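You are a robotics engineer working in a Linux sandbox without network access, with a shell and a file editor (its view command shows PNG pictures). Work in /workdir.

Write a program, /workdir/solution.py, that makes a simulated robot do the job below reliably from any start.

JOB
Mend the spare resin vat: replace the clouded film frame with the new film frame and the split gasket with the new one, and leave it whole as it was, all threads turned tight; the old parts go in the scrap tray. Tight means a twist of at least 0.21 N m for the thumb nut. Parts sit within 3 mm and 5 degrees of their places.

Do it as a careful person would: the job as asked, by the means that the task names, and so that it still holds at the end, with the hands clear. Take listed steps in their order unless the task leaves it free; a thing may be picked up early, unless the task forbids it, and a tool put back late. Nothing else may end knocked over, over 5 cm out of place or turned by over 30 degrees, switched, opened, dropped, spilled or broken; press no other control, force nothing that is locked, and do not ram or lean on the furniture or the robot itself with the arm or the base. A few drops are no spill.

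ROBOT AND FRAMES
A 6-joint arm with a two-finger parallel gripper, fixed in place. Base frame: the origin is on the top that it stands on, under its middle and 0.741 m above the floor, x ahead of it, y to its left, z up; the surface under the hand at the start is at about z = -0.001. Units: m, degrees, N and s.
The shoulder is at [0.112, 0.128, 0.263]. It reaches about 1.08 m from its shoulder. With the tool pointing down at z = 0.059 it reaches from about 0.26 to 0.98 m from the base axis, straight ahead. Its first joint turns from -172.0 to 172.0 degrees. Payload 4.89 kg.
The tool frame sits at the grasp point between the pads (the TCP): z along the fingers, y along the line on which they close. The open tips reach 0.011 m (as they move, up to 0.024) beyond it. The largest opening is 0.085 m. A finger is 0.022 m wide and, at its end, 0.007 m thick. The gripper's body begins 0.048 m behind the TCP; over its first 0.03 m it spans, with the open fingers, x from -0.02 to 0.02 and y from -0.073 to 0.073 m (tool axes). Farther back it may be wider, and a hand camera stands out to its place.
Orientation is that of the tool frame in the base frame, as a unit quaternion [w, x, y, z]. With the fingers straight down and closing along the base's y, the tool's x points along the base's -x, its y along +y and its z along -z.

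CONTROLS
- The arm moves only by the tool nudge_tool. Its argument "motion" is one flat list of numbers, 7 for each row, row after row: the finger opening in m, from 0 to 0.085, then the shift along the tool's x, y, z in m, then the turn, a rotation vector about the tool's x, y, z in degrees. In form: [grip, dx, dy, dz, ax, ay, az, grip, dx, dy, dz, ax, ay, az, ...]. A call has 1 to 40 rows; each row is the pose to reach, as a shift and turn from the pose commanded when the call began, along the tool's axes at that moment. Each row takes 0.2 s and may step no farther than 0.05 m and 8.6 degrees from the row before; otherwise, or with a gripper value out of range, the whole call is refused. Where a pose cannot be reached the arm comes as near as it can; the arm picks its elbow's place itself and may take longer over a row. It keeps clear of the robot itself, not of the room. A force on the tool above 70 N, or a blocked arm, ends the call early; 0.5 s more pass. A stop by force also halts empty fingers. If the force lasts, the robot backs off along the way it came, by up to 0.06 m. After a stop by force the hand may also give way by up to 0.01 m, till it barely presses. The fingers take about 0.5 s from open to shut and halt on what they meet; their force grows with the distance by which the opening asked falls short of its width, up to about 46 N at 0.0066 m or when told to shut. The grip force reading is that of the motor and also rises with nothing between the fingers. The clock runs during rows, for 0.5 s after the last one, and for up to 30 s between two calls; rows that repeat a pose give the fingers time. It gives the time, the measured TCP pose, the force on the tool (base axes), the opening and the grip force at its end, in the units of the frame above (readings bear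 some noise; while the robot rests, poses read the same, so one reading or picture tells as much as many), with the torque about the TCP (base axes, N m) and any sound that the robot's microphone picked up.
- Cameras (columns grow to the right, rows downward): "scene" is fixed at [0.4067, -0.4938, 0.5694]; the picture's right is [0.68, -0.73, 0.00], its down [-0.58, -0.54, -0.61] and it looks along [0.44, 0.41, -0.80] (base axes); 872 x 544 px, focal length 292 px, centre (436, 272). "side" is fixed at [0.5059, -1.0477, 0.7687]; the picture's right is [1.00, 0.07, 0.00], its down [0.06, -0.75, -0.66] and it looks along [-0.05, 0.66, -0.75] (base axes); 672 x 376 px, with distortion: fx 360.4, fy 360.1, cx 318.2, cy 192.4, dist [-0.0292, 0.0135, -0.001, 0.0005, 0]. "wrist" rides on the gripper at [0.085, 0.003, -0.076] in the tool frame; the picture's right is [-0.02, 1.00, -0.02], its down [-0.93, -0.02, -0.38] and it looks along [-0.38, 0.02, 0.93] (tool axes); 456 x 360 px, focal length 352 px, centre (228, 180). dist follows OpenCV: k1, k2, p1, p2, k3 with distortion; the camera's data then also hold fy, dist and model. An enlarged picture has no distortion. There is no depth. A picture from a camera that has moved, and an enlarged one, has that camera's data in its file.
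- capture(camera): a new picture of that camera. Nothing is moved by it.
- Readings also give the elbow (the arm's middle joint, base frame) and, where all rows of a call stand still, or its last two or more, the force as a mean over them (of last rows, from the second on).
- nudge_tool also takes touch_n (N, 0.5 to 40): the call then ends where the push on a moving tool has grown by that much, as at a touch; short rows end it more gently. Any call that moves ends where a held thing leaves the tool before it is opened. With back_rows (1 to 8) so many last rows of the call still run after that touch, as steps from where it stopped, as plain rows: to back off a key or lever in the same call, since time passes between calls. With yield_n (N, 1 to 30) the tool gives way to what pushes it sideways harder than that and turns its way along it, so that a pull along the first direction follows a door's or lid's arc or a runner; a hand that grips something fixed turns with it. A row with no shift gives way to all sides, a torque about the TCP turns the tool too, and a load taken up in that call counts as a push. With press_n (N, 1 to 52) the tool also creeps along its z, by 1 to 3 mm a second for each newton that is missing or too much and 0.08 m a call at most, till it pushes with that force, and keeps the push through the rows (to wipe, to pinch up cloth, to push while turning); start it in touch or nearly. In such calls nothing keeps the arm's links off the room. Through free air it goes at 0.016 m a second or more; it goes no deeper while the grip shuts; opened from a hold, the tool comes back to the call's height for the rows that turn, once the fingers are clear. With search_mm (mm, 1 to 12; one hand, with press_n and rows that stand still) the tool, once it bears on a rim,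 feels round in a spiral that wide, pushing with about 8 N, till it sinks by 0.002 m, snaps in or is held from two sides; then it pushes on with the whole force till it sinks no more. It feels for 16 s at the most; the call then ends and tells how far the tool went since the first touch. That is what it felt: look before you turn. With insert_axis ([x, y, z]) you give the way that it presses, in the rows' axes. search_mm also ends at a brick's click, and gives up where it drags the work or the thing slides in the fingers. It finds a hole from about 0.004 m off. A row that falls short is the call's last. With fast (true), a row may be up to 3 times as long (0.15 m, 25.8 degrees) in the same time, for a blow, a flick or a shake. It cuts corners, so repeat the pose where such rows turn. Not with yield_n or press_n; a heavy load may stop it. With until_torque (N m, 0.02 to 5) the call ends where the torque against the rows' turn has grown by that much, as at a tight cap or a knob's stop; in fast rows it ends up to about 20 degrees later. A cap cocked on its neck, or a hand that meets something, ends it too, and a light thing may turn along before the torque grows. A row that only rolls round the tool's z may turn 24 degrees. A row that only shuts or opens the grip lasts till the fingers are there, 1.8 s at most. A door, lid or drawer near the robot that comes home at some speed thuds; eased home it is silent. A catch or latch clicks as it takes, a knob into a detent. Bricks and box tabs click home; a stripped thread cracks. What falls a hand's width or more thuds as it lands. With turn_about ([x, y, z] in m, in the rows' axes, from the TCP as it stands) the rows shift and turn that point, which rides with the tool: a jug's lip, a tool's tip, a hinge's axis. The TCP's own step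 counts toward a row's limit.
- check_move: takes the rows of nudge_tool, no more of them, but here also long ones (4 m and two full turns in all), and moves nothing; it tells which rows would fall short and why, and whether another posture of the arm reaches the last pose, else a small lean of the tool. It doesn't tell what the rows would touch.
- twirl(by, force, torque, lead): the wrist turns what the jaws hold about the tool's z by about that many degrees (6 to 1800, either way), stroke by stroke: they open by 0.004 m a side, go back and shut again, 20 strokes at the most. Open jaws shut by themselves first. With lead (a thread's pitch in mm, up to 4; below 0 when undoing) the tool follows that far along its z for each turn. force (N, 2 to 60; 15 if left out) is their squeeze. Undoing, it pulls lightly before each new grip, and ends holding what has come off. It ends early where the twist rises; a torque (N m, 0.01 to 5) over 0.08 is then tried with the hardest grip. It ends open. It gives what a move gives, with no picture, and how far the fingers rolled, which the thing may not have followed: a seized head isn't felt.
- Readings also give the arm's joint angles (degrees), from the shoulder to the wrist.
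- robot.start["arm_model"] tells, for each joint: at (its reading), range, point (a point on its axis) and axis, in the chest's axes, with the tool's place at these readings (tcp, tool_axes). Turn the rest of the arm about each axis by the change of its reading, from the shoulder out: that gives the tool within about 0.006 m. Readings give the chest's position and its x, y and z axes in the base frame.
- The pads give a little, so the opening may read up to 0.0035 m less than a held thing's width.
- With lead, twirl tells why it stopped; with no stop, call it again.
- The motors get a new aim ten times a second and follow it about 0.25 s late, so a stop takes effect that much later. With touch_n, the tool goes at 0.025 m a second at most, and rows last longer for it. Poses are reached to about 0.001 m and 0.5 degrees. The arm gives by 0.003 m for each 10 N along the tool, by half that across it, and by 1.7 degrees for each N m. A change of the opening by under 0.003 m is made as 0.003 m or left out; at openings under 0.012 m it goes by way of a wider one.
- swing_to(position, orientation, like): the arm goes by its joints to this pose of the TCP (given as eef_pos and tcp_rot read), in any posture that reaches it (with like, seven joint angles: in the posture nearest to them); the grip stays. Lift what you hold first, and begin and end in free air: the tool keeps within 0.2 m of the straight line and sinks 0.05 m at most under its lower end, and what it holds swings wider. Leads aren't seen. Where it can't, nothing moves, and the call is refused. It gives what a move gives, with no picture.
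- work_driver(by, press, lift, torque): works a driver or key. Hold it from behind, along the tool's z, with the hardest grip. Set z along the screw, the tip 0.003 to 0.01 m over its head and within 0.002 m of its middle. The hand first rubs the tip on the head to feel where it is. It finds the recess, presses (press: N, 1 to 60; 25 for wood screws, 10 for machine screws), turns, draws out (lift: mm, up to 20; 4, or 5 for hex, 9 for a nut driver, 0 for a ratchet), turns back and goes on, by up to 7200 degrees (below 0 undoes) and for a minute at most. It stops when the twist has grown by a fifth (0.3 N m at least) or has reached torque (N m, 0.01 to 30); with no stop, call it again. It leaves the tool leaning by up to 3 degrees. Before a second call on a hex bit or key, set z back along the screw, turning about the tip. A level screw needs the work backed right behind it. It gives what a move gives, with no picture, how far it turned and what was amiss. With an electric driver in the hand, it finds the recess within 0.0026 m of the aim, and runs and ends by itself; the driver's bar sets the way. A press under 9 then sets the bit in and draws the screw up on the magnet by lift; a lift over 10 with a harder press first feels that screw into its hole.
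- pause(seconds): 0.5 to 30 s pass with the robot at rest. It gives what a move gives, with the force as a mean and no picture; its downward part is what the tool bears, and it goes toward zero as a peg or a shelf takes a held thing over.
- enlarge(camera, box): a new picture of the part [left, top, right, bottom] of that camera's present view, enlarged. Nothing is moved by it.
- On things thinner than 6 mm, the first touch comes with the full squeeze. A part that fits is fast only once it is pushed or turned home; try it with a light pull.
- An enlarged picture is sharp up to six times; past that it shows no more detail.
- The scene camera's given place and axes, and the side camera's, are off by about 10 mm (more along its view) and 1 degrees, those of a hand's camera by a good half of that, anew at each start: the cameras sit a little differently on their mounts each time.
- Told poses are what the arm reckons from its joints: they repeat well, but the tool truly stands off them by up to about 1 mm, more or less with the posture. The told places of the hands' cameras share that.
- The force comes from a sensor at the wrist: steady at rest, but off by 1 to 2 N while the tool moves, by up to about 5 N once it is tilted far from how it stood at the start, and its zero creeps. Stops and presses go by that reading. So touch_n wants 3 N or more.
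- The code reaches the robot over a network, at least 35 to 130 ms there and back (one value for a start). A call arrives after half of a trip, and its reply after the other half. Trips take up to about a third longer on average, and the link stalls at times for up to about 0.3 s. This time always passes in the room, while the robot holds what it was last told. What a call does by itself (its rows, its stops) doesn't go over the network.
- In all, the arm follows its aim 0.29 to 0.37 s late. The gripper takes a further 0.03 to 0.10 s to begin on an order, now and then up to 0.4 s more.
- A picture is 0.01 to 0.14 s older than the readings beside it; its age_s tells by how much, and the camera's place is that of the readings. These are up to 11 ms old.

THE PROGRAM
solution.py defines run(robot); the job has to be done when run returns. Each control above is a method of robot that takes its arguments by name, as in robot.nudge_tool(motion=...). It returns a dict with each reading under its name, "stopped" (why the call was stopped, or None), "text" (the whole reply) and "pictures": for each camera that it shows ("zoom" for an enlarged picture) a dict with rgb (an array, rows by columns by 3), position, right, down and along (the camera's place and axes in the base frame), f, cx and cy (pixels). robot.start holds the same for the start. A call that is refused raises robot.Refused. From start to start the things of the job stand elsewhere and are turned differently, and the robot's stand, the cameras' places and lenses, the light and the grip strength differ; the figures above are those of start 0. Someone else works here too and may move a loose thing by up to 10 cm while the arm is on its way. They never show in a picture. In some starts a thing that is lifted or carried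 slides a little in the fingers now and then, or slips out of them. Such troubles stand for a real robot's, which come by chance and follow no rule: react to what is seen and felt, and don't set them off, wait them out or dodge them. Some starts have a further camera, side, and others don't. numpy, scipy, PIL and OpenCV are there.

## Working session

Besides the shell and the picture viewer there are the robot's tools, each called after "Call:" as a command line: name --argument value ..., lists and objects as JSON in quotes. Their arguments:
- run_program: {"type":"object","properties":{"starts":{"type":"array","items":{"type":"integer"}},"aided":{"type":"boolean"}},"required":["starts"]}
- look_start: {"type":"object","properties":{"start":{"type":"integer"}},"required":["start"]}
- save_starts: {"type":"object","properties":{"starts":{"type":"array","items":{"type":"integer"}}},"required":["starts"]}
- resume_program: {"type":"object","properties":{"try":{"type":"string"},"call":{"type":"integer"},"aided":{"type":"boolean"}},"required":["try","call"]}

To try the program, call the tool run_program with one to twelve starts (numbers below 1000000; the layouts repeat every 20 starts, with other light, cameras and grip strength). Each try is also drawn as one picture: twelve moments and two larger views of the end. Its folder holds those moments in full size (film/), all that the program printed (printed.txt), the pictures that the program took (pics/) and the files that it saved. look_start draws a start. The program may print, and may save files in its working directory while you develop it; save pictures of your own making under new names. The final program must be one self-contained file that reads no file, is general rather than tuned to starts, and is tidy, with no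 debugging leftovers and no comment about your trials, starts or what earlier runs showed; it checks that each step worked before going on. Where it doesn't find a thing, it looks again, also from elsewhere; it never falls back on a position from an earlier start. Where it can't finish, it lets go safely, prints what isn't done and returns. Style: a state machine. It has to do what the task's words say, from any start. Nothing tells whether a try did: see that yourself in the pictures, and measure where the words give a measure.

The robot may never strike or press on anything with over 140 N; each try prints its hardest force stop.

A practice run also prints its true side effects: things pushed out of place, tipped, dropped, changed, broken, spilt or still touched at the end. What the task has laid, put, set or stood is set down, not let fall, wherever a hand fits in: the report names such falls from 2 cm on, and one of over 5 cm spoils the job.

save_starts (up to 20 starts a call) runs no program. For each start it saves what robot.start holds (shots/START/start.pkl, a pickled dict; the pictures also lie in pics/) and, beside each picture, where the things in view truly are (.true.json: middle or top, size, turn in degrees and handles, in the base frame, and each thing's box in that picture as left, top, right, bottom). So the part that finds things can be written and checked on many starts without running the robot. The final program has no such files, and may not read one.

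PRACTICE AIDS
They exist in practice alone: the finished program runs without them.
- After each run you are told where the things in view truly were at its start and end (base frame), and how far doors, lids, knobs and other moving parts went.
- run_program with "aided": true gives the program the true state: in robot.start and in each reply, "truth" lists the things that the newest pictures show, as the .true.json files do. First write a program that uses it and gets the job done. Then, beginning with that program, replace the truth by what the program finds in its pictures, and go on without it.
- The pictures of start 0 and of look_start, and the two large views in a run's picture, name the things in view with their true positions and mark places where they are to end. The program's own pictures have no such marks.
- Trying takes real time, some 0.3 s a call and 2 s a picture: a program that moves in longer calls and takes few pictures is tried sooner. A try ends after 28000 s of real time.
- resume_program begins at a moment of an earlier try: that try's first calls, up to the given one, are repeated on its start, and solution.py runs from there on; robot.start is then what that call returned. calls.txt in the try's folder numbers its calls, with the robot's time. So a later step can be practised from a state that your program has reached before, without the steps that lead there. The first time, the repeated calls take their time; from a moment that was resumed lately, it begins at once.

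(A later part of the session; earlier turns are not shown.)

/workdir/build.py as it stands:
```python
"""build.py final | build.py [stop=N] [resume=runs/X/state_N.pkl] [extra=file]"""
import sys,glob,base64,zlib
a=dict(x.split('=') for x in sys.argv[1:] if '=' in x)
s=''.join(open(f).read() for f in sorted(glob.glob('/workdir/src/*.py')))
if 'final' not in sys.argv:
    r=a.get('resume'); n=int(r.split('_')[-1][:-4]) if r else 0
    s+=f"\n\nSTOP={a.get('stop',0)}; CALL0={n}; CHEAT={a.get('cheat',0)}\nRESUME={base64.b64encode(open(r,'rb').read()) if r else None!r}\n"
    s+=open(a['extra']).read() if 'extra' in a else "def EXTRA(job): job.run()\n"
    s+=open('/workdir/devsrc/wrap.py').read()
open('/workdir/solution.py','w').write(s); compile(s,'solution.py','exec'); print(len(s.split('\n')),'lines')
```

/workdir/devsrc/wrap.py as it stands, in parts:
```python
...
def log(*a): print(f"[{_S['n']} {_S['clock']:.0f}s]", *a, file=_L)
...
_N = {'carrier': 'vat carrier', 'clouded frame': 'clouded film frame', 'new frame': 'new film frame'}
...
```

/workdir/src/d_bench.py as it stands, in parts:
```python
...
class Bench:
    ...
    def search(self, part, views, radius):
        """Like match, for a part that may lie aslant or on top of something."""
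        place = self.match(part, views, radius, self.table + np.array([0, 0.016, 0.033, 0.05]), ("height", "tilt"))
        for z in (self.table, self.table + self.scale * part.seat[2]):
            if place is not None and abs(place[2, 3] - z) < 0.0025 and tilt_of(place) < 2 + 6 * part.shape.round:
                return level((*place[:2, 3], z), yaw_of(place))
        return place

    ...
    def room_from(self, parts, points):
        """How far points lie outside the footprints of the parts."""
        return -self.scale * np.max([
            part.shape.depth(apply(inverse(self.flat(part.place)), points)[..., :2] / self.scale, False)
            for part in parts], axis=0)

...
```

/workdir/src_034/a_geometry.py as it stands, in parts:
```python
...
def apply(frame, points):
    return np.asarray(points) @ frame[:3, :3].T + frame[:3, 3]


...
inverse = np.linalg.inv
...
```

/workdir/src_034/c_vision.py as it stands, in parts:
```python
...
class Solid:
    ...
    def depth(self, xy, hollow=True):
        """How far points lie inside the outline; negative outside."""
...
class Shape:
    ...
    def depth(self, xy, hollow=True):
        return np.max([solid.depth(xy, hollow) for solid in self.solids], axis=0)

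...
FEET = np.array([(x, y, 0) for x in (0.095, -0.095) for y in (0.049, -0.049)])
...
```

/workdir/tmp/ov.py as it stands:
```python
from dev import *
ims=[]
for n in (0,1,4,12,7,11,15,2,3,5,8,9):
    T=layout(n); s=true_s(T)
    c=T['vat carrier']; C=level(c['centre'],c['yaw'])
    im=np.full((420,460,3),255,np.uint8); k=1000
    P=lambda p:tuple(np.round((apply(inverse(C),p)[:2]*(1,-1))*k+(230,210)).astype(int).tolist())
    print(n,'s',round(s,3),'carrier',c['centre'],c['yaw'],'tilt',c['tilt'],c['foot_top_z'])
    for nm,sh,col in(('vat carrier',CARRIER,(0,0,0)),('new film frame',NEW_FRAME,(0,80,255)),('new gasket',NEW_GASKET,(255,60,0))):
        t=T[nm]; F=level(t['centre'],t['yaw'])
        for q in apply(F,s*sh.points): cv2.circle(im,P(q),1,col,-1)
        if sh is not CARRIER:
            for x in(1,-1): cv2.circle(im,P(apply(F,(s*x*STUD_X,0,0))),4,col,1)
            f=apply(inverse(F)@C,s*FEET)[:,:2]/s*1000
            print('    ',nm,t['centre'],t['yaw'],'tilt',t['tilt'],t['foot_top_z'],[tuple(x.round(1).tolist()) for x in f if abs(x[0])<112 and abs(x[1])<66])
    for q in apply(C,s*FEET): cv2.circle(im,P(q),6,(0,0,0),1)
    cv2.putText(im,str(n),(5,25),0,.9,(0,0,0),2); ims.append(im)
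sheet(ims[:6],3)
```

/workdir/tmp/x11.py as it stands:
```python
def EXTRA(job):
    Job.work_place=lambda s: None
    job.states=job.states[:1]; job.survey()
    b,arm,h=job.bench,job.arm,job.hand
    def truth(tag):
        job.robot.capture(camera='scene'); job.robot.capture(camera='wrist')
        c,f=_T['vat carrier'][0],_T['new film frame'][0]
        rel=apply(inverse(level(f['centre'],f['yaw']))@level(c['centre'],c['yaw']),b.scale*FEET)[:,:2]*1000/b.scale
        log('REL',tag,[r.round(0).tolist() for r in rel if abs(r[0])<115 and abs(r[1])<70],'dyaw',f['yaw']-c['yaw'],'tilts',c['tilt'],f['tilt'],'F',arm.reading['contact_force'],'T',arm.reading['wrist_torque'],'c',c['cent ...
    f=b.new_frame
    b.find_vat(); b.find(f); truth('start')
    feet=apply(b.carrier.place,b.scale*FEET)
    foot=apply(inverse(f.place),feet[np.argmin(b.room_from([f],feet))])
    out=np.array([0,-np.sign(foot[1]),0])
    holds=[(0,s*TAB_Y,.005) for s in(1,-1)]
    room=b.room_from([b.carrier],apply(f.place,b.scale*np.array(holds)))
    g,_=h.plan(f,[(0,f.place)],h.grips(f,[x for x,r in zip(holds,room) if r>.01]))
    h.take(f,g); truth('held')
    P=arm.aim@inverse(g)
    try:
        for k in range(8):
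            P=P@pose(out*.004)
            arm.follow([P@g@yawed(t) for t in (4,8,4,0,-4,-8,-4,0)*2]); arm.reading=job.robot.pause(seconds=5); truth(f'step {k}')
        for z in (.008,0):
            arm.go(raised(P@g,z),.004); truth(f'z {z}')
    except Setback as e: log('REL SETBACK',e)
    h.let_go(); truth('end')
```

Call:
run_program --starts '[12,72,7,27]' --aided true

```text
start 12: the program ran to its end; ended at 192 s after 270 calls; force stops 0; side effects: none; picture: runs/039_start12/film.png
truly, at the start (base frame, m): vat carrier middle [0.183, 0.399, 0.035], turned 60.0 degrees; new film frame middle [0.129, 0.284, 0.015], turned 64.0 degrees; new gasket middle [-0.006, 0.352, 0.011], turned 60.0 degrees; vat body middle [0.182, 0.4, 0.038], turned 60.0 degrees; dust cover middle [0.18, 0.402, 0.061], turned 60.0 degrees; thumb nut middle [0.136, 0.322, 0.065], turned 24.0 degrees; thumb nut middle [0.226, 0.478, 0.064], turned -63.0 degrees; clouded film frame middle [0.183, 0.399, 0.026], turned 60.0 degrees; split gasket middle [0.183, 0.399, 0.029], turned 60.0 degrees; scrap tray top [0.449, 0.762, 0.004], turned 37.0 degrees; leaflet middle [0.083, 0.824, 0.128], turned 59.0 degrees
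truly, at the end (base frame, m): vat carrier middle [0.138, 0.42, 0.032], turned 59.0 degrees; new film frame middle [0.085, 0.3, 0.011], turned 64.0 degrees; new gasket middle [-0.014, 0.357, 0.011], turned 62.0 degrees; vat body middle [0.139, 0.42, 0.035], turned 59.0 degrees; dust cover middle [0.14, 0.421, 0.058], turned 59.0 degrees; thumb nut middle [0.092, 0.343, 0.063], turned 25.0 degrees; thumb nut middle [0.185, 0.498, 0.059], turned -64.0 degrees; clouded film frame middle [0.139, 0.42, 0.023], turned 59.0 degrees; split gasket middle [0.139, 0.42, 0.026], turned 59.0 degrees; scrap tray top [0.449, 0.762, 0.004], turned 37.0 degrees

start 72: the program ran to its end; ended at 73 s after 106 calls; force stops 0; side effects: none; picture: runs/039_start72/film.png
truly, at the start (base frame, m): vat carrier middle [0.183, 0.398, 0.036], turned 59.0 degrees; new film frame middle [0.129, 0.283, 0.015], turned 63.0 degrees; new gasket middle [-0.006, 0.352, 0.011], turned 60.0 degrees; vat body middle [0.182, 0.399, 0.038], turned 59.0 degrees; dust cover middle [0.18, 0.401, 0.061], turned 59.0 degrees; thumb nut middle [0.135, 0.322, 0.065], turned 24.0 degrees; thumb nut middle [0.227, 0.477, 0.064], turned -64.0 degrees; clouded film frame middle [0.183, 0.398, 0.026], turned 59.0 degrees; split gasket middle [0.183, 0.399, 0.029], turned 59.0 degrees; scrap tray top [0.448, 0.762, 0.004], turned 37.0 degrees
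truly, at the end (base frame, m): vat carrier middle [0.171, 0.412, 0.035], turned 60.0 degrees; new film frame middle [0.119, 0.296, 0.014], turned 64.0 degrees; new gasket middle [-0.006, 0.352, 0.011], turned 60.0 degrees; vat body middle [0.17, 0.413, 0.038], turned 60.0 degrees; dust cover middle [0.168, 0.415, 0.061], turned 60.0 degrees; thumb nut middle [0.124, 0.335, 0.065], turned 25.0 degrees; thumb nut middle [0.213, 0.492, 0.064], turned -63.0 degrees; clouded film frame middle [0.171, 0.412, 0.026], turned 60.0 degrees; split gasket middle [0.17, 0.412, 0.029], turned 60.0 degrees; scrap tray top [0.448, 0.762, 0.004], turned 37.0 degrees
857, in views_of
    views.append(self.look_at(raised(part.place, part.shape.face), distance, views))
                 ~~~~~~~~~~~~^^^^^^^^^^^^^^^^^^^^^^^^^^^^^^^^^^^^^^^^^^^^^^^^^^^^^^
  File "solution.py", line 709, in look_at
    self.arm.follow(way)
    ~~~~~~~~~~~~~~~^^^^^
  File "solution.py", line 264, in follow
    raise Setback("the arm fell short")
<run_path>.Setback: the arm fell short

start 7: the program ran to its end; ended at 171 s after 134 calls; force stops 0; side effects: none; picture: runs/039_start7/film.png
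truly, at the start (base frame, m): vat carrier middle [0.344, -0.841, 0.034], turned 43.0 degrees; new film frame middle [0.293, -0.821, 0.009], turned 89.0 degrees; new gasket middle [0.113, -0.826, 0.008], turned 90.0 degrees; vat body middle [0.344, -0.84, 0.038], turned 43.0 degrees; dust cover middle [0.343, -0.84, 0.061], turned 43.0 degrees; thumb nut middle [0.279, -0.9, 0.061], turned -114.0 degrees; thumb nut middle [0.405, -0.781, 0.065], turned 47.0 degrees; clouded film frame middle [0.346, -0.841, 0.028], turned 43.0 degrees; split gasket middle [0.345, -0.841, 0.03], turned 43.0 degrees; scrap tray top [0.237, -0.434, 0.002], turned -104.0 degrees; scrap tray middle [0.237, -0.434, 0.014], turned -104.0 degrees
truly, at the end (base frame, m): vat carrier middle [0.361, -0.813, 0.033], turned 58.0 degrees; new film frame middle [0.325, -0.816, 0.009], turned 90.0 degrees; new gasket middle [0.113, -0.826, 0.008], turned 90.0 degrees; vat body middle [0.36, -0.812, 0.038], turned 58.0 degrees; dust cover middle [0.359, -0.811, 0.061], turned 58.0 degrees; thumb nut middle [0.312, -0.886, 0.06], turned -82.0 degrees; thumb nut middle [0.405, -0.739, 0.065], turned -69.0 degrees; clouded film frame middle [0.362, -0.813, 0.027], turned 58.0 degrees; split gasket middle [0.361, -0.812, 0.03], turned 58.0 degrees; scrap tray top [0.237, -0.434, 0.002], turned -104.0 degrees; scrap tray middle [0.237, -0.434, 0.014], turned -104.0 degrees; leaflet middle [-0.104, -0.616, 0.141], turned 86.0 degrees

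start 27: the program ran to its end; ended at 171 s after 133 calls; force stops 0; side effects: none; picture: runs/039_start27/film.png
truly, at the start (base frame, m): vat carrier middle [0.344, -0.841, 0.034], turned 43.0 degrees; new film frame middle [0.293, -0.821, 0.009], turned 89.0 degrees; new gasket middle [0.113, -0.826, 0.008], turned 90.0 degrees; vat body middle [0.344, -0.84, 0.038], turned 43.0 degrees; dust cover middle [0.343, -0.84, 0.061], turned 43.0 degrees; thumb nut middle [0.279, -0.9, 0.061], turned -114.0 degrees; thumb nut middle [0.405, -0.781, 0.065], turned 47.0 degrees; clouded film frame middle [0.346, -0.841, 0.028], turned 43.0 degrees; split gasket middle [0.345, -0.841, 0.03], turned 43.0 degrees; scrap tray top [0.237, -0.434, 0.002], turned -104.0 degrees; scrap tray middle [0.237, -0.434, 0.014], turned -104.0 degrees
truly, at the end (base frame, m): vat carrier middle [0.363, -0.815, 0.033], turned 57.0 degrees; new film frame middle [0.327, -0.817, 0.009], turned 90.0 degrees; new gasket middle [0.113, -0.826, 0.008], turned 90.0 degrees; vat body middle [0.363, -0.814, 0.038], turned 57.0 degrees; dust cover middle [0.362, -0.813, 0.061], turned 57.0 degrees; thumb nut middle [0.314, -0.887, 0.06], turned -80.0 degrees; thumb nut middle [0.409, -0.742, 0.065], turned -64.0 degrees; clouded film frame middle [0.364, -0.814, 0.027], turned 57.0 degrees; split gasket middle [0.364, -0.814, 0.03], turned 57.0 degrees; scrap tray top [0.237, -0.434, 0.002], turned -104.0 degrees; scrap tray middle [0.237, -0.434, 0.014], turned -104.0 degrees; leaflet middle [-0.104, -0.616, 0.141], turned 86.0 degrees
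```

```bash
cd /workdir && for r in runs/039*; do echo $r; grep "REL\|Error\|Setback" $r/log.txt | sed 's/  */ /g; s/\.0\b//g; s/^[^R]*REL//' | cut -c1-170; done
```

```text
runs/039_start12
 start [[32, 59], [27, -39]] dyaw 3 tilts 5 2 F [0.7, 0.4, 1] T [-0.05, 0.12, -0.01] c [0.17, 0.412, 0.035] 61
 held [[32, 60], [27, -38]] dyaw 3 tilts 5 2 F [-0.7, -0.7, 0.1] T [-0.22, 0.27, 0.12] c [0.168, 0.412, 0.035] 61
 step 0 [[31, 60], [28, -38]] dyaw 2 tilts 5 2 F [-3.1, 5.6, -0.2] T [0.01, -0.06, 0.63] c [0.156, 0.414, 0.035] 64
 step 1 [[31, 61], [31, -37]] dyaw 0 tilts 4 2 F [-1.3, 2.5, -0.1] T [0.49, 0.07, 0.26] c [0.15, 0.416, 0.035] 66
 step 2 [[32, 62], [35, -36]] dyaw -2 tilts 1 1 F [-0.5, -1.9, 0.1] T [-0.12, 0.24, -0.23] c [0.149, 0.416, 0.032] 65
 step 3 [[34, 63], [34, -35]] dyaw 0 tilts 1 1 F [-0.5, -2.4, 0.1] T [0.02, 0.17, -0.33] c [0.147, 0.417, 0.032] 63
 step 4 [[35, 63], [33, -35]] dyaw 1 tilts 1 1 F [0.2, -2.5, 0] T [-0.02, 0.21, -0.36] c [0.144, 0.417, 0.032] 62
 step 5 [[36, 62], [33, -36]] dyaw 2 tilts 1 1 F [-0.5, -2.7, -0.3] T [0.02, 0.19, -0.3] c [0.143, 0.417, 0.032] 61
 step 6 [[38, 62], [33, -36]] dyaw 3 tilts 1 1 F [-0.6, -2.4, 0.1] T [-0.02, 0.21, -0.3] c [0.141, 0.418, 0.032] 60
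 step 7 [[39, 61], [29, -36]] dyaw 6 tilts 1 1 F [0, 0.5, -0.1] T [0.09, 0.16, 0.08] c [0.138, 0.42, 0.032] 59
 z 0.008 [[40, 60], [29, -37]] dyaw 6 tilts 2 3 F [1.1, 2.4, -10.2] T [0.01, 0.38, 0.15] c [0.139, 0.42, 0.034] 59
 z 0 [[38, 62], [30, -36]] dyaw 5 tilts 1 1 F [-0.7, -0.1, -3.9] T [0.34, 0.04, 0.07] c [0.138, 0.42, 0.033] 59
 end [[38, 62], [30, -36]] dyaw 5 tilts 1 0 F [-0.5, 0.4, -0.5] T [-0.06, -0.08, 0] c [0.138, 0.42, 0.032] 59
runs/039_start27
 start [[-50, 50]] dyaw 46 tilts 4 1 F [0.3, -0.3, 0.7] T [0.06, 0.05, 0.01] c [0.344, -0.841, 0.034] 43
 held [[-50, 50]] dyaw 46 tilts 4 1 F [-1.3, 1.3, 2.6] T [0.1, 0.12, 0.01] c [0.344, -0.841, 0.034] 43
 step 0 [[-52, 49]] dyaw 45 tilts 4 1 F [3, 2.4, 0.6] T [-0.06, 0.12, 0.41] c [0.35, -0.838, 0.034] 45
 step 1 [[-51, 50]] dyaw 46 tilts 4 1 F [1.2, 4.7, 4.5] T [-0.12, 0.33, 0.16] c [0.352, -0.839, 0.034] 44
 step 2 [[95, -69], [-51, 53], [-114, -22]] dyaw 40 tilts 4 1 F [-1.2, 4.8, 6.6] T [0.03, 0.28, -0.02] c [0.349, -0.828, 0.034] 49
 step 3 [[108, -50], [-50, 56], [-104, -25]] dyaw 34 tilts 4 1 F [1.7, 2.6, 12.2] T [0.49, 0.12, -0.23] c [0.346, -0.817, 0.034] 55
 step 4 [[107, -51], [-50, 56], [-105, -26]] dyaw 34 tilts 4 1 F [-0.3, 4.8, 9.6] T [0.29, -0.03, 0.19] c [0.35, -0.814, 0.034] 56
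 step 5 [[106, -52], [-50, 57], [-106, -24]] dyaw 35 tilts 4 1 F [-0.3, 5.7, 14] T [0.35, 0.15, 0.24] c [0.354, -0.814, 0.033] 55
 step 6 [[107, -51], [-50, 56], [-105, -26]] dyaw 34 tilts 4 1 F [-2.7, 0.5, 12.4] T [0.14, -0.02, 0.33] c [0.357, -0.815, 0.033] 56
 step 7 [[107, -51], [-50, 56], [-105, -26]] dyaw 34 tilts 4 1 F [-2.4, 1.4, 12.1] T [-0.06, 0.15, 0.31] c [0.361, -0.815, 0.033] 56
 z 0.008 [[109, -49], [-50, 55], [-104, -27]] dyaw 33 tilts 3 2 F [-1, 0.6, -5.6] T [-0.11, 0.33, 0.06] c [0.362, -0.814, 0.034] 56
 z 0 [[108, -49], [-49, 57], [-104, -24]] dyaw 34 tilts 4 1 F [-2, 5.1, 7.3] T [0.23, 0.02, 0.15] c [0.361, -0.814, 0.033] 56
 end [[108, -48], [-51, 56], [-104, -26]] dyaw 33 tilts 4 1 F [0.4, -0.2, 0.1] T [0.02, 0.07, 0] c [0.363, -0.815, 0.033] 57
runs/039_start7
 start [[-50, 50]] dyaw 46 tilts 4 1 F [-0.1, 0.2, 0.1] T [-0.04, -0.03, 0.02] c [0.344, -0.841, 0.034] 43
 held [[-50, 50]] dyaw 46 tilts 4 1 F [1.5, 1, 1.3] T [-0.15, 0.11, 0] c [0.344, -0.841, 0.034] 43
 step 0 [[-50, 50]] dyaw 46 tilts 4 1 F [0.5, 4.8, 0.7] T [0.02, -0.11, 0.36] c [0.349, -0.837, 0.034] 45
 step 1 [[-50, 50]] dyaw 46 tilts 4 1 F [0, 4.9, 8.9] T [0.23, 0.07, 0.06] c [0.351, -0.839, 0.035] 43
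 step 2 [[101, -60], [-51, 54], [-110, -24]] dyaw 37 tilts 4 1 F [-2.8, -0.5, -0.2] T [-0.03, 0, -0.08] c [0.345, -0.824, 0.034] 52
 step 3 [[108, -49], [-51, 55], [-105, -27]] dyaw 33 tilts 4 1 F [0, 7.3, 10.5] T [0.41, -0.08, -0.06] c [0.346, -0.815, 0.034] 56
 step 4 [[107, -50], [-50, 56], [-105, -25]] dyaw 34 tilts 4 1 F [-1.6, 2.9, 6] T [0.32, -0.06, 0.21] c [0.349, -0.814, 0.034] 56
 step 5 [[107, -52], [-48, 57], [-105, -24]] dyaw 35 tilts 4 1 F [-0.6, 4.2, 11.9] T [0.18, 0.18, 0.36] c [0.353, -0.813, 0.033] 56
 step 6 [[109, -51], [-49, 56], [-104, -26]] dyaw 34 tilts 4 1 F [-1.8, -2.2, 8.5] T [0.02, -0.05, 0.48] c [0.356, -0.813, 0.033] 57
 step 7 [[109, -48], [-50, 56], [-103, -26]] dyaw 33 tilts 4 1 F [-2.7, 0.9, 10] T [-0.14, -0.13, 0.34] c [0.36, -0.813, 0.033] 57
 z 0.008 [[109, -46], [-52, 55], [-104, -28]] dyaw 32 tilts 3 2 F [1.5, 1.3, -5.5] T [-0.03, 0.26, 0.09] c [0.361, -0.813, 0.034] 57
 z 0 [[109, -48], [-50, 56], [-103, -26]] dyaw 33 tilts 4 1 F [-0.1, 5.1, 4] T [-0.14, 0.08, 0.16] c [0.36, -0.813, 0.033] 57
 end [[110, -46], [-52, 55], [-103, -28]] dyaw 32 tilts 4 1 F [-0.5, -0.1, -0.7] T [0.01, -0.09, -0.01] c [0.361, -0.813, 0.033] 58
runs/039_start72
 raise Setback("the arm fell short")
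<run_path>.Setback: the arm fell short
```

```bash
cd /workdir && ./py tmp/ov.py | grep -v "\[\]$" | cut -c1-170; ./lg 039_start72 100 106 | grep -v "fit\|spot" | head -8
```

```text
0 s 0.965 carrier [0.406, -0.241, 0.029] 2.0 tilt 1 [-0.001, 0.06]
     new film frame [0.244, -0.274, 0.011] -25.0 tilt 1 [-0.001, 0.023] [(75.4, 15.2)]
     new gasket [0.307, -0.137, 0.016] -25.0 tilt 4 [-0.002, 0.034] [(31.7, -53.8)]
1 s 0.986 carrier [0.358, -0.32, 0.028] -46.0 tilt 0 [-0.002, 0.059]
     new film frame [0.225, -0.281, 0.008] -34.0 tilt 0 [-0.002, 0.018] [(30.8, 14.5)]
     new gasket [0.309, -0.157, 0.01] -34.0 tilt 1 [-0.002, 0.023] [(50.9, -41.6)]
4 s 0.995 carrier [0.189, -0.613, 0.02] -34.0 tilt 0 [-0.01, 0.05]
     new film frame [0.065, -0.463, 0.002] -66.0 tilt 1 [-0.01, 0.014] [(81.9, 43.7)]
12 s 1.014 carrier [0.183, 0.399, 0.035] 60.0 tilt 5 [0.0, 0.071]
     new film frame [0.129, 0.284, 0.015] 64.0 tilt 2 [0.0, 0.03] [(33.9, 57.4), (27.1, -40.4)]
7 s 0.975 carrier [0.343, -0.841, 0.034] 43.0 tilt 4 [-0.003, 0.07]
     new film frame [0.292, -0.821, 0.009] 89.0 tilt 1 [-0.002, 0.02] [(-50.3, 49.7)]
11 s 1.034 carrier [0.323, 0.08, 0.039] -28.0 tilt 3 [0.001, 0.078]
     new film frame [0.312, 0.129, 0.01] 10.0 tilt 0 [-0.001, 0.021] [(-42.4, 48.6), (-102.8, -28.6)]
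15 s 1.072 carrier [0.359, -0.758, 0.037] 94.0 tilt 4 [-0.004, 0.078]
     new film frame [0.3, -0.806, 0.008] 99.0 tilt 0 [-0.003, 0.019] [(-54.8, -4.3)]
2 s 0.992 carrier [0.287, 0.6, 0.025] -99.0 tilt 1 [-0.006, 0.057]
     new film frame [0.339, 0.765, 0.004] -111.0 tilt 0 [-0.006, 0.015] [(70.9, 38.8), (91.3, -57.0)]
3 s 1.024 carrier [0.518, 0.028, 0.03] 10.0 tilt 0 [-0.002, 0.062]
     new film frame [0.372, 0.051, 0.009] 3.0 tilt 0 [-0.002, 0.019] [(40.9, 7.2)]
5 s 0.977 carrier [0.501, -0.125, 0.024] -9.0 tilt 1 [-0.007, 0.055]
     new film frame [0.344, -0.032, 0.004] -7.0 tilt 0 [-0.007, 0.014] [(77.8, -22.6)]
8 s 0.975 carrier [0.283, -0.506, 0.022] -48.0 tilt 1 [-0.009, 0.053]
     new film frame [0.216, -0.326, 0.001] -44.0 tilt 0 [-0.009, 0.011] [(86.4, -29.6)]
9 s 0.975 carrier [0.768, 0.007, 0.023] 154.0 tilt 0 [-0.008, 0.053]
     new film frame [0.884, -0.065, 0.003] 162.0 tilt 0 [-0.008, 0.013] [(48.8, 28.3)]
[100 69s] short row 1, 2, 3, 4, 5, 6, 7, 8, 9, 10, 11, 12 (row 1: the arm would meet the robot's body; short by 0.066 m and 0.0 degrees; another posture of the arm reaches the 
[101 69s] short row 2, 3, 4, 5 (row 2: the arm would meet the robot's body; short by 0.007 m and 8.0 degrees; no clear posture reaches the last pose from here; it does with the
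[102 69s] short row 1, 2, 3, 4, 5 (row 1: the arm would meet the robot's body; short by 0.011 m and 6.0 degrees; no clear posture reaches the last pose from here; it does with 
[103 69s] short row 1, 2, 3, 4, 5, 6, 7 (row 1: the arm would meet the robot's body; short by 0.018 m and 0.0 degrees; no clear posture reaches the last pose from here; it does
[104 69s] short row 1, 2, 3, 4, 5, 6, 7, 8 (row 1: the arm would meet the robot's body; short by 0.066 m and 0.0 degrees; no clear posture reaches the last pose from here; it d
[106 73s] . n 13 [0.0868, 0.3139, 0.1824] j6 52.9 F [0.1, -0.5, 0.2] T [0.06, 0.02, 0.01] w 0.0852 out of reach, approached as far as the arm can: row 6 (row 6: the arm would meet the robot's body; short by 0.0
[106 73s] Traceback (most recent call last):
 File "solution.py", line 1550, in run
```

```bash
cd /workdir
python3 - <<'E'
s=open('/workdir/tmp/x11.py').read()
s=s.replace("_T['new film frame'][0]","_T[_N.get(job.f.name,job.f.name)][0]")
s=s.replace("""    f=b.new_frame
""","""    feet=apply(b.carrier.place,b.scale*FEET)
    dep=lambda p,q: p.shape.solids[0].depth(apply(inverse(p.place),q)[...,:2]/b.scale)
    f=job.f=max(b.spares,key=lambda p: dep(p,feet).max())
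""")
s=s.replace("""    foot=apply(inverse(f.place),feet[np.argmin(b.room_from([f],feet))])
    out=np.array([0,-np.sign(foot[1]),0])
""","""    foot=feet[np.argmax(dep(f,feet))]
    out=min(np.array([(1,0,0),(-1,0,0),(0,1,0),(0,-1,0)]),key=lambda d: dep(f,foot-.004*f.place[:3,:3]@d))
    log('REL',f.name,out)
""")
s=s.replace("range(8)","range(6)").replace("*2]); arm.reading=job.robot.pause(seconds=5)","*6])")
open('/workdir/tmp/x12.py','w').write(s)
E
python3 build.py extra=tmp/x12.py
```

```text
1557 lines
```

Call:
run_program --starts '[0,1,4]' --aided true

```text
start 0: the program ran to its end; ended at 81 s after 84 calls; force stops 0; side effects: none; picture: runs/040_start0/film.png
truly, at the start (base frame, m): vat carrier middle [0.406, -0.241, 0.029], turned 2.0 degrees; new film frame middle [0.244, -0.274, 0.011], turned -25.0 degrees; new gasket middle [0.307, -0.137, 0.016], turned -25.0 degrees; vat body middle [0.406, -0.241, 0.031], turned 2.0 degrees; dust cover middle [0.406, -0.242, 0.054], turned 2.0 degrees; thumb nut middle [0.32, -0.244, 0.056], turned 2.0 degrees; thumb nut middle [0.492, -0.238, 0.056], turned -170.0 degrees; clouded film frame middle [0.406, -0.24, 0.02], turned 2.0 degrees; split gasket middle [0.406, -0.24, 0.023], turned 2.0 degrees; scrap tray top [0.705, -0.563, 0.002], turned -48.0 degrees; leaflet middle [0.589, -0.1, 0.123], turned -43.0 degrees
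truly, at the end (base frame, m): vat carrier middle [0.406, -0.241, 0.029], turned 2.0 degrees; new film frame middle [0.244, -0.274, 0.011], turned -25.0 degrees; new gasket middle [0.307, -0.137, 0.016], turned -25.0 degrees; vat body middle [0.406, -0.241, 0.031], turned 2.0 degrees; dust cover middle [0.406, -0.242, 0.054], turned 2.0 degrees; thumb nut middle [0.32, -0.244, 0.056], turned 2.0 degrees; thumb nut middle [0.492, -0.238, 0.056], turned -170.0 degrees; clouded film frame middle [0.406, -0.24, 0.02], turned 2.0 degrees; split gasket middle [0.406, -0.24, 0.023], turned 2.0 degrees; scrap tray top [0.705, -0.563, 0.002], turned -48.0 degrees; leaflet middle [0.589, -0.1, 0.123], turned -43.0 degrees
n(f,[(0,f.place)],h.grips(f,[x for x,r in zip(holds,room) if r>.01]))
        ~~~~~~^^^^^^^^^^^^^^^^^^^^^^^^^^^^^^^^^^^^^^^^^^^^^^^^^^^^^^^^^^^^^^^^^^^^
  File "solution.py", line 1505, in g
    try: r = f(*a, **k)
             ~^^^^^^^^^
  File "solution.py", line 1033, in plan
    raise Setback(f"there is no way to move the {part.name}")
<run_path>.Setback: there is no way to move the new frame

start 1: the program ran to its end; ended at 85 s after 90 calls; force stops 0; side effects: the hand isn't clear of spare vat gasket; picture: runs/040_start1/film.png
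truly, at the start (base frame, m): vat carrier middle [0.358, -0.32, 0.028], turned -46.0 degrees; new film frame middle [0.225, -0.281, 0.008], turned -34.0 degrees; new gasket middle [0.309, -0.157, 0.01], turned -34.0 degrees; vat body middle [0.358, -0.32, 0.031], turned -46.0 degrees; dust cover middle [0.358, -0.32, 0.054], turned -46.0 degrees; thumb nut middle [0.297, -0.258, 0.056], turned -46.0 degrees; thumb nut middle [0.42, -0.383, 0.056], turned -30.0 degrees; clouded film frame middle [0.358, -0.32, 0.019], turned -46.0 degrees; split gasket middle [0.358, -0.32, 0.022], turned -46.0 degrees; scrap tray top [0.697, -0.574, 0.002], turned -38.0 degrees; leaflet middle [0.66, -0.119, 0.136], turned -41.0 degrees
truly, at the end (base frame, m): vat carrier middle [0.358, -0.321, 0.028], turned -45.0 degrees; new film frame middle [0.225, -0.282, 0.008], turned -34.0 degrees; new gasket middle [0.309, -0.157, 0.01], turned -34.0 degrees; vat body middle [0.358, -0.321, 0.031], turned -45.0 degrees; dust cover middle [0.358, -0.32, 0.054], turned -45.0 degrees; thumb nut middle [0.297, -0.258, 0.056], turned -45.0 degrees; thumb nut middle [0.42, -0.383, 0.056], turned -29.0 degrees; clouded film frame middle [0.358, -0.321, 0.019], turned -45.0 degrees; split gasket middle [0.358, -0.321, 0.022], turned -45.0 degrees; scrap tray top [0.697, -0.574, 0.002], turned -38.0 degrees; leaflet middle [0.66, -0.119, 0.136], turned -41.0 degrees
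Traceback (most recent call last):
  File "solution.py", line 1553, in run
    EXTRA(job)
    ~~~~~^^^^^
  File "solution.py", line 1459, in EXTRA
    h.take(f,g); truth('held')
    ~~~~~~^^^^^
  File "solution.py", line 1044, in take
    raise Setback(f"the fingers did not get the {part.name}")
<run_path>.Setback: the fingers did not get the new gasket

start 4: the program ran to its end; ended at 159 s after 144 calls; force stops 0; side effects: none; picture: runs/040_start4/film.png
truly, at the start (base frame, m): vat carrier middle [0.189, -0.613, 0.02], turned -34.0 degrees; new film frame middle [0.065, -0.463, 0.002], turned -66.0 degrees; new gasket middle [0.202, -0.402, 0.001], turned -66.0 degrees; vat body middle [0.189, -0.613, 0.023], turned -34.0 degrees; dust cover middle [0.19, -0.613, 0.046], turned -34.0 degrees; thumb nut middle [0.116, -0.564, 0.048], turned -132.0 degrees; thumb nut middle [0.263, -0.663, 0.049], turned 47.0 degrees; clouded film frame middle [0.189, -0.613, 0.011], turned -34.0 degrees; split gasket middle [0.189, -0.613, 0.014], turned -34.0 degrees; scrap tray top [0.2, -0.878, -0.006], turned -92.0 degrees; leaflet middle [0.543, -0.676, 0.122], turned -92.0 degrees
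truly, at the end (base frame, m): vat carrier middle [0.192, -0.616, 0.02], turned -25.0 degrees; new film frame middle [0.049, -0.483, 0.002], turned -60.0 degrees; new gasket middle [0.202, -0.402, 0.001], turned -66.0 degrees; vat body middle [0.193, -0.617, 0.023], turned -24.0 degrees; dust cover middle [0.194, -0.617, 0.046], turned -24.0 degrees; thumb nut middle [0.112, -0.579, 0.048], turned -123.0 degrees; thumb nut middle [0.273, -0.653, 0.049], turned 56.0 degrees; clouded film frame middle [0.193, -0.617, 0.011], turned -25.0 degrees; split gasket middle [0.193, -0.617, 0.014], turned -25.0 degrees; scrap tray top [0.2, -0.878, -0.006], turned -92.0 degrees
```

```bash
cd /workdir && for r in runs/040*; do echo $r; grep "REL\|Error\|Setback" $r/log.txt | sed 's/  */ /g; s/\.0\b//g; s/^[^R]*REL//' | cut -c1-170; done
```

```text
runs/040_start0
 start [[75, 15]] dyaw -27 tilts 1 1 F [0, 0, -0.2] T [-0.02, -0.01, -0.01] c [0.406, -0.241, 0.029] 2
 new frame [1 0 0]
 raise Setback(f"there is no way to move the {part.name}")
<run_path>.Setback: there is no way to move the new frame
runs/040_start1
 start [[51, -42]] dyaw 12 tilts 0 1 F [-0.1, 0.3, 0.1] T [-0.05, 0.01, -0.02] c [0.358, -0.32, 0.028] -46
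 new gasket [0 1 0]
 raise Setback(f"the fingers did not get the {part.name}")
<run_path>.Setback: the fingers did not get the new gasket
runs/040_start4
 start [[82, 44]] dyaw -32 tilts 0 1 F [-0.2, 0.8, -0.2] T [-0.13, -0.04, 0] c [0.189, -0.613, 0.02] -34
 new frame [0 1 0]
 held [[81, 44]] dyaw -32 tilts 0 1 F [-0.5, 0.2, 3.4] T [-0.12, 0.02, -0.02] c [0.189, -0.613, 0.02] -34
 step 0 [[81, 44]] dyaw -33 tilts 0 1 F [0, 1.1, 3] T [-0.14, 0, 0.23] c [0.19, -0.613, 0.02] -32
 step 1 [[82, 44]] dyaw -32 tilts 0 1 F [-2.5, 3, 3.4] T [-0.12, -0.05, 0.58] c [0.191, -0.613, 0.02] -31
 step 2 [[82, 43]] dyaw -33 tilts 0 1 F [0.9, 1, 3.3] T [-0.04, 0.02, 0.92] c [0.192, -0.613, 0.02] -29
 step 3 [[82, 43]] dyaw -34 tilts 0 1 F [-1.6, 3.9, 3.6] T [-0.18, 0.04, 0.85] c [0.193, -0.613, 0.02] -27
 step 4 [[82, 44]] dyaw -35 tilts 0 1 F [0.1, 4.7, 4.4] T [-0.02, 0.03, 0.8] c [0.193, -0.614, 0.02] -26
 step 5 [[82, 43]] dyaw -35 tilts 0 1 F [3.2, 2.5, 4.3] T [0.09, 0.09, 0.75] c [0.193, -0.616, 0.02] -25
 z 0.008 [[82, 43]] dyaw -35 tilts 1 2 F [3.9, 0.7, -8.3] T [0.18, 0.09, 0.68] c [0.193, -0.616, 0.022] -25
 z 0 [[82, 43]] dyaw -35 tilts 0 1 F [-0.6, 6.1, 2.3] T [-0.06, -0.18, 0.71] c [0.192, -0.616, 0.02] -25
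 end [[82, 43]] dyaw -35 tilts 0 1 F [0.2, 0.6, -0.7] T [-0.08, 0.05, 0.02] c [0.192, -0.616, 0.02] -25
```

```bash
cd /workdir && cat > tmp/ot.py <<'E'
import re,glob,numpy as np
for d in sorted(glob.glob('runs/034_start*')):
    seq=[];cur=[]
    L=open(d+'/log.txt').read().split('\n')
    for i,l in enumerate(L):
        m=re.search(r'\. p 0 .*F \[([^\]]*)\]',l)
        if m: cur.append(float(m.group(1).split(',')[2]))
        elif cur and not re.search(r'\. p 0',L[min(i+1,len(L)-1)]): seq.append(cur);cur=[]
    print(d[-2:],'loose',[s for s in seq if len(s)>2],'| on: before',np.percentile([s[0] for s in seq if len(s)==2],(0,100)),'after',np.percentile([s[1] for s in seq if len(s)==2],(0,100)))
E
python3 tmp/ot.py
```

```text
62 loose [[-0.99, -0.65, -0.75, -1.17], [-0.63, -0.51, -0.8, -0.64]] | on: before [-0.6   2.45] after [-9.12 -3.06]
70 loose [[-0.47, -0.46, -0.93, -0.92], [-0.04, -0.43, -0.5, -0.38]] | on: before [-0.4   2.82] after [-9.2  -2.59]
71 loose [[-0.43, -0.8, -1.28, -1.12], [-1.4, -1.91, -1.85, -2.01]] | on: before [-1.24  2.73] after [-9.8  -3.86]
72 loose [[-0.47, -2.36, -10.24], [0.65, -1.71, -4.87], [0.19, 0.25, 0.46, -0.38], [-0.22, -1.77, -9.16], [-0.76, -3.17, -5.39], [-1.84, -2.06, -7.62], [-2.16, -2.44, -11.92], [1.23, 5.56, -5.24], [-3.1, -3.89, -6.61], [0.36, -0.12, 0.06, 0.02]] | on: before [-2.64  2.07] after [-6.86 -1.9 ]
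73 loose [[0.35, -0.05, -0.05, 0.02], [0.06, -0.21, -0.25, -0.11]] | on: before [0.2 2.5] after [-7.89 -2.06]
74 loose [[0.33, -0.04, -0.09, -0.16], [0.35, -0.11, 0.04, 0.08]] | on: before [-0.02  3.6 ] after [-8.37 -3.94]
75 loose [[1.02, -0.36, -0.44, -0.19], [0.81, 0.16, 0.24, 0.44]] | on: before [-0.27  1.91] after [-7.22 -2.69]
77 loose [[0.32, 0.66, -0.34, -0.12], [0.93, -0.32, -0.18, -0.22]] | on: before [-0.17  4.36] after [-9.14 -3.6 ]
78 loose [[0.18, -0.09, 0.01, -0.35], [0.42, 0.11, 0.24, 0.25]] | on: before [0.2  3.41] after [-7.95 -3.3 ]
92 loose [[-0.17, -0.76, -11.22], [-1.95, -3.01, -9.27], [-0.67, -2.06, -9.55], [1.84, -0.17, 1.07, -0.7]] | on: before [-0.46  1.49] after [-7.18 -2.43]
95 loose [[0.84, 0.51, 0.21, -0.33], [0.59, 0.03, -0.13, 0.03]] | on: before [0.22 1.05] after [-7.73 -3.16]
```

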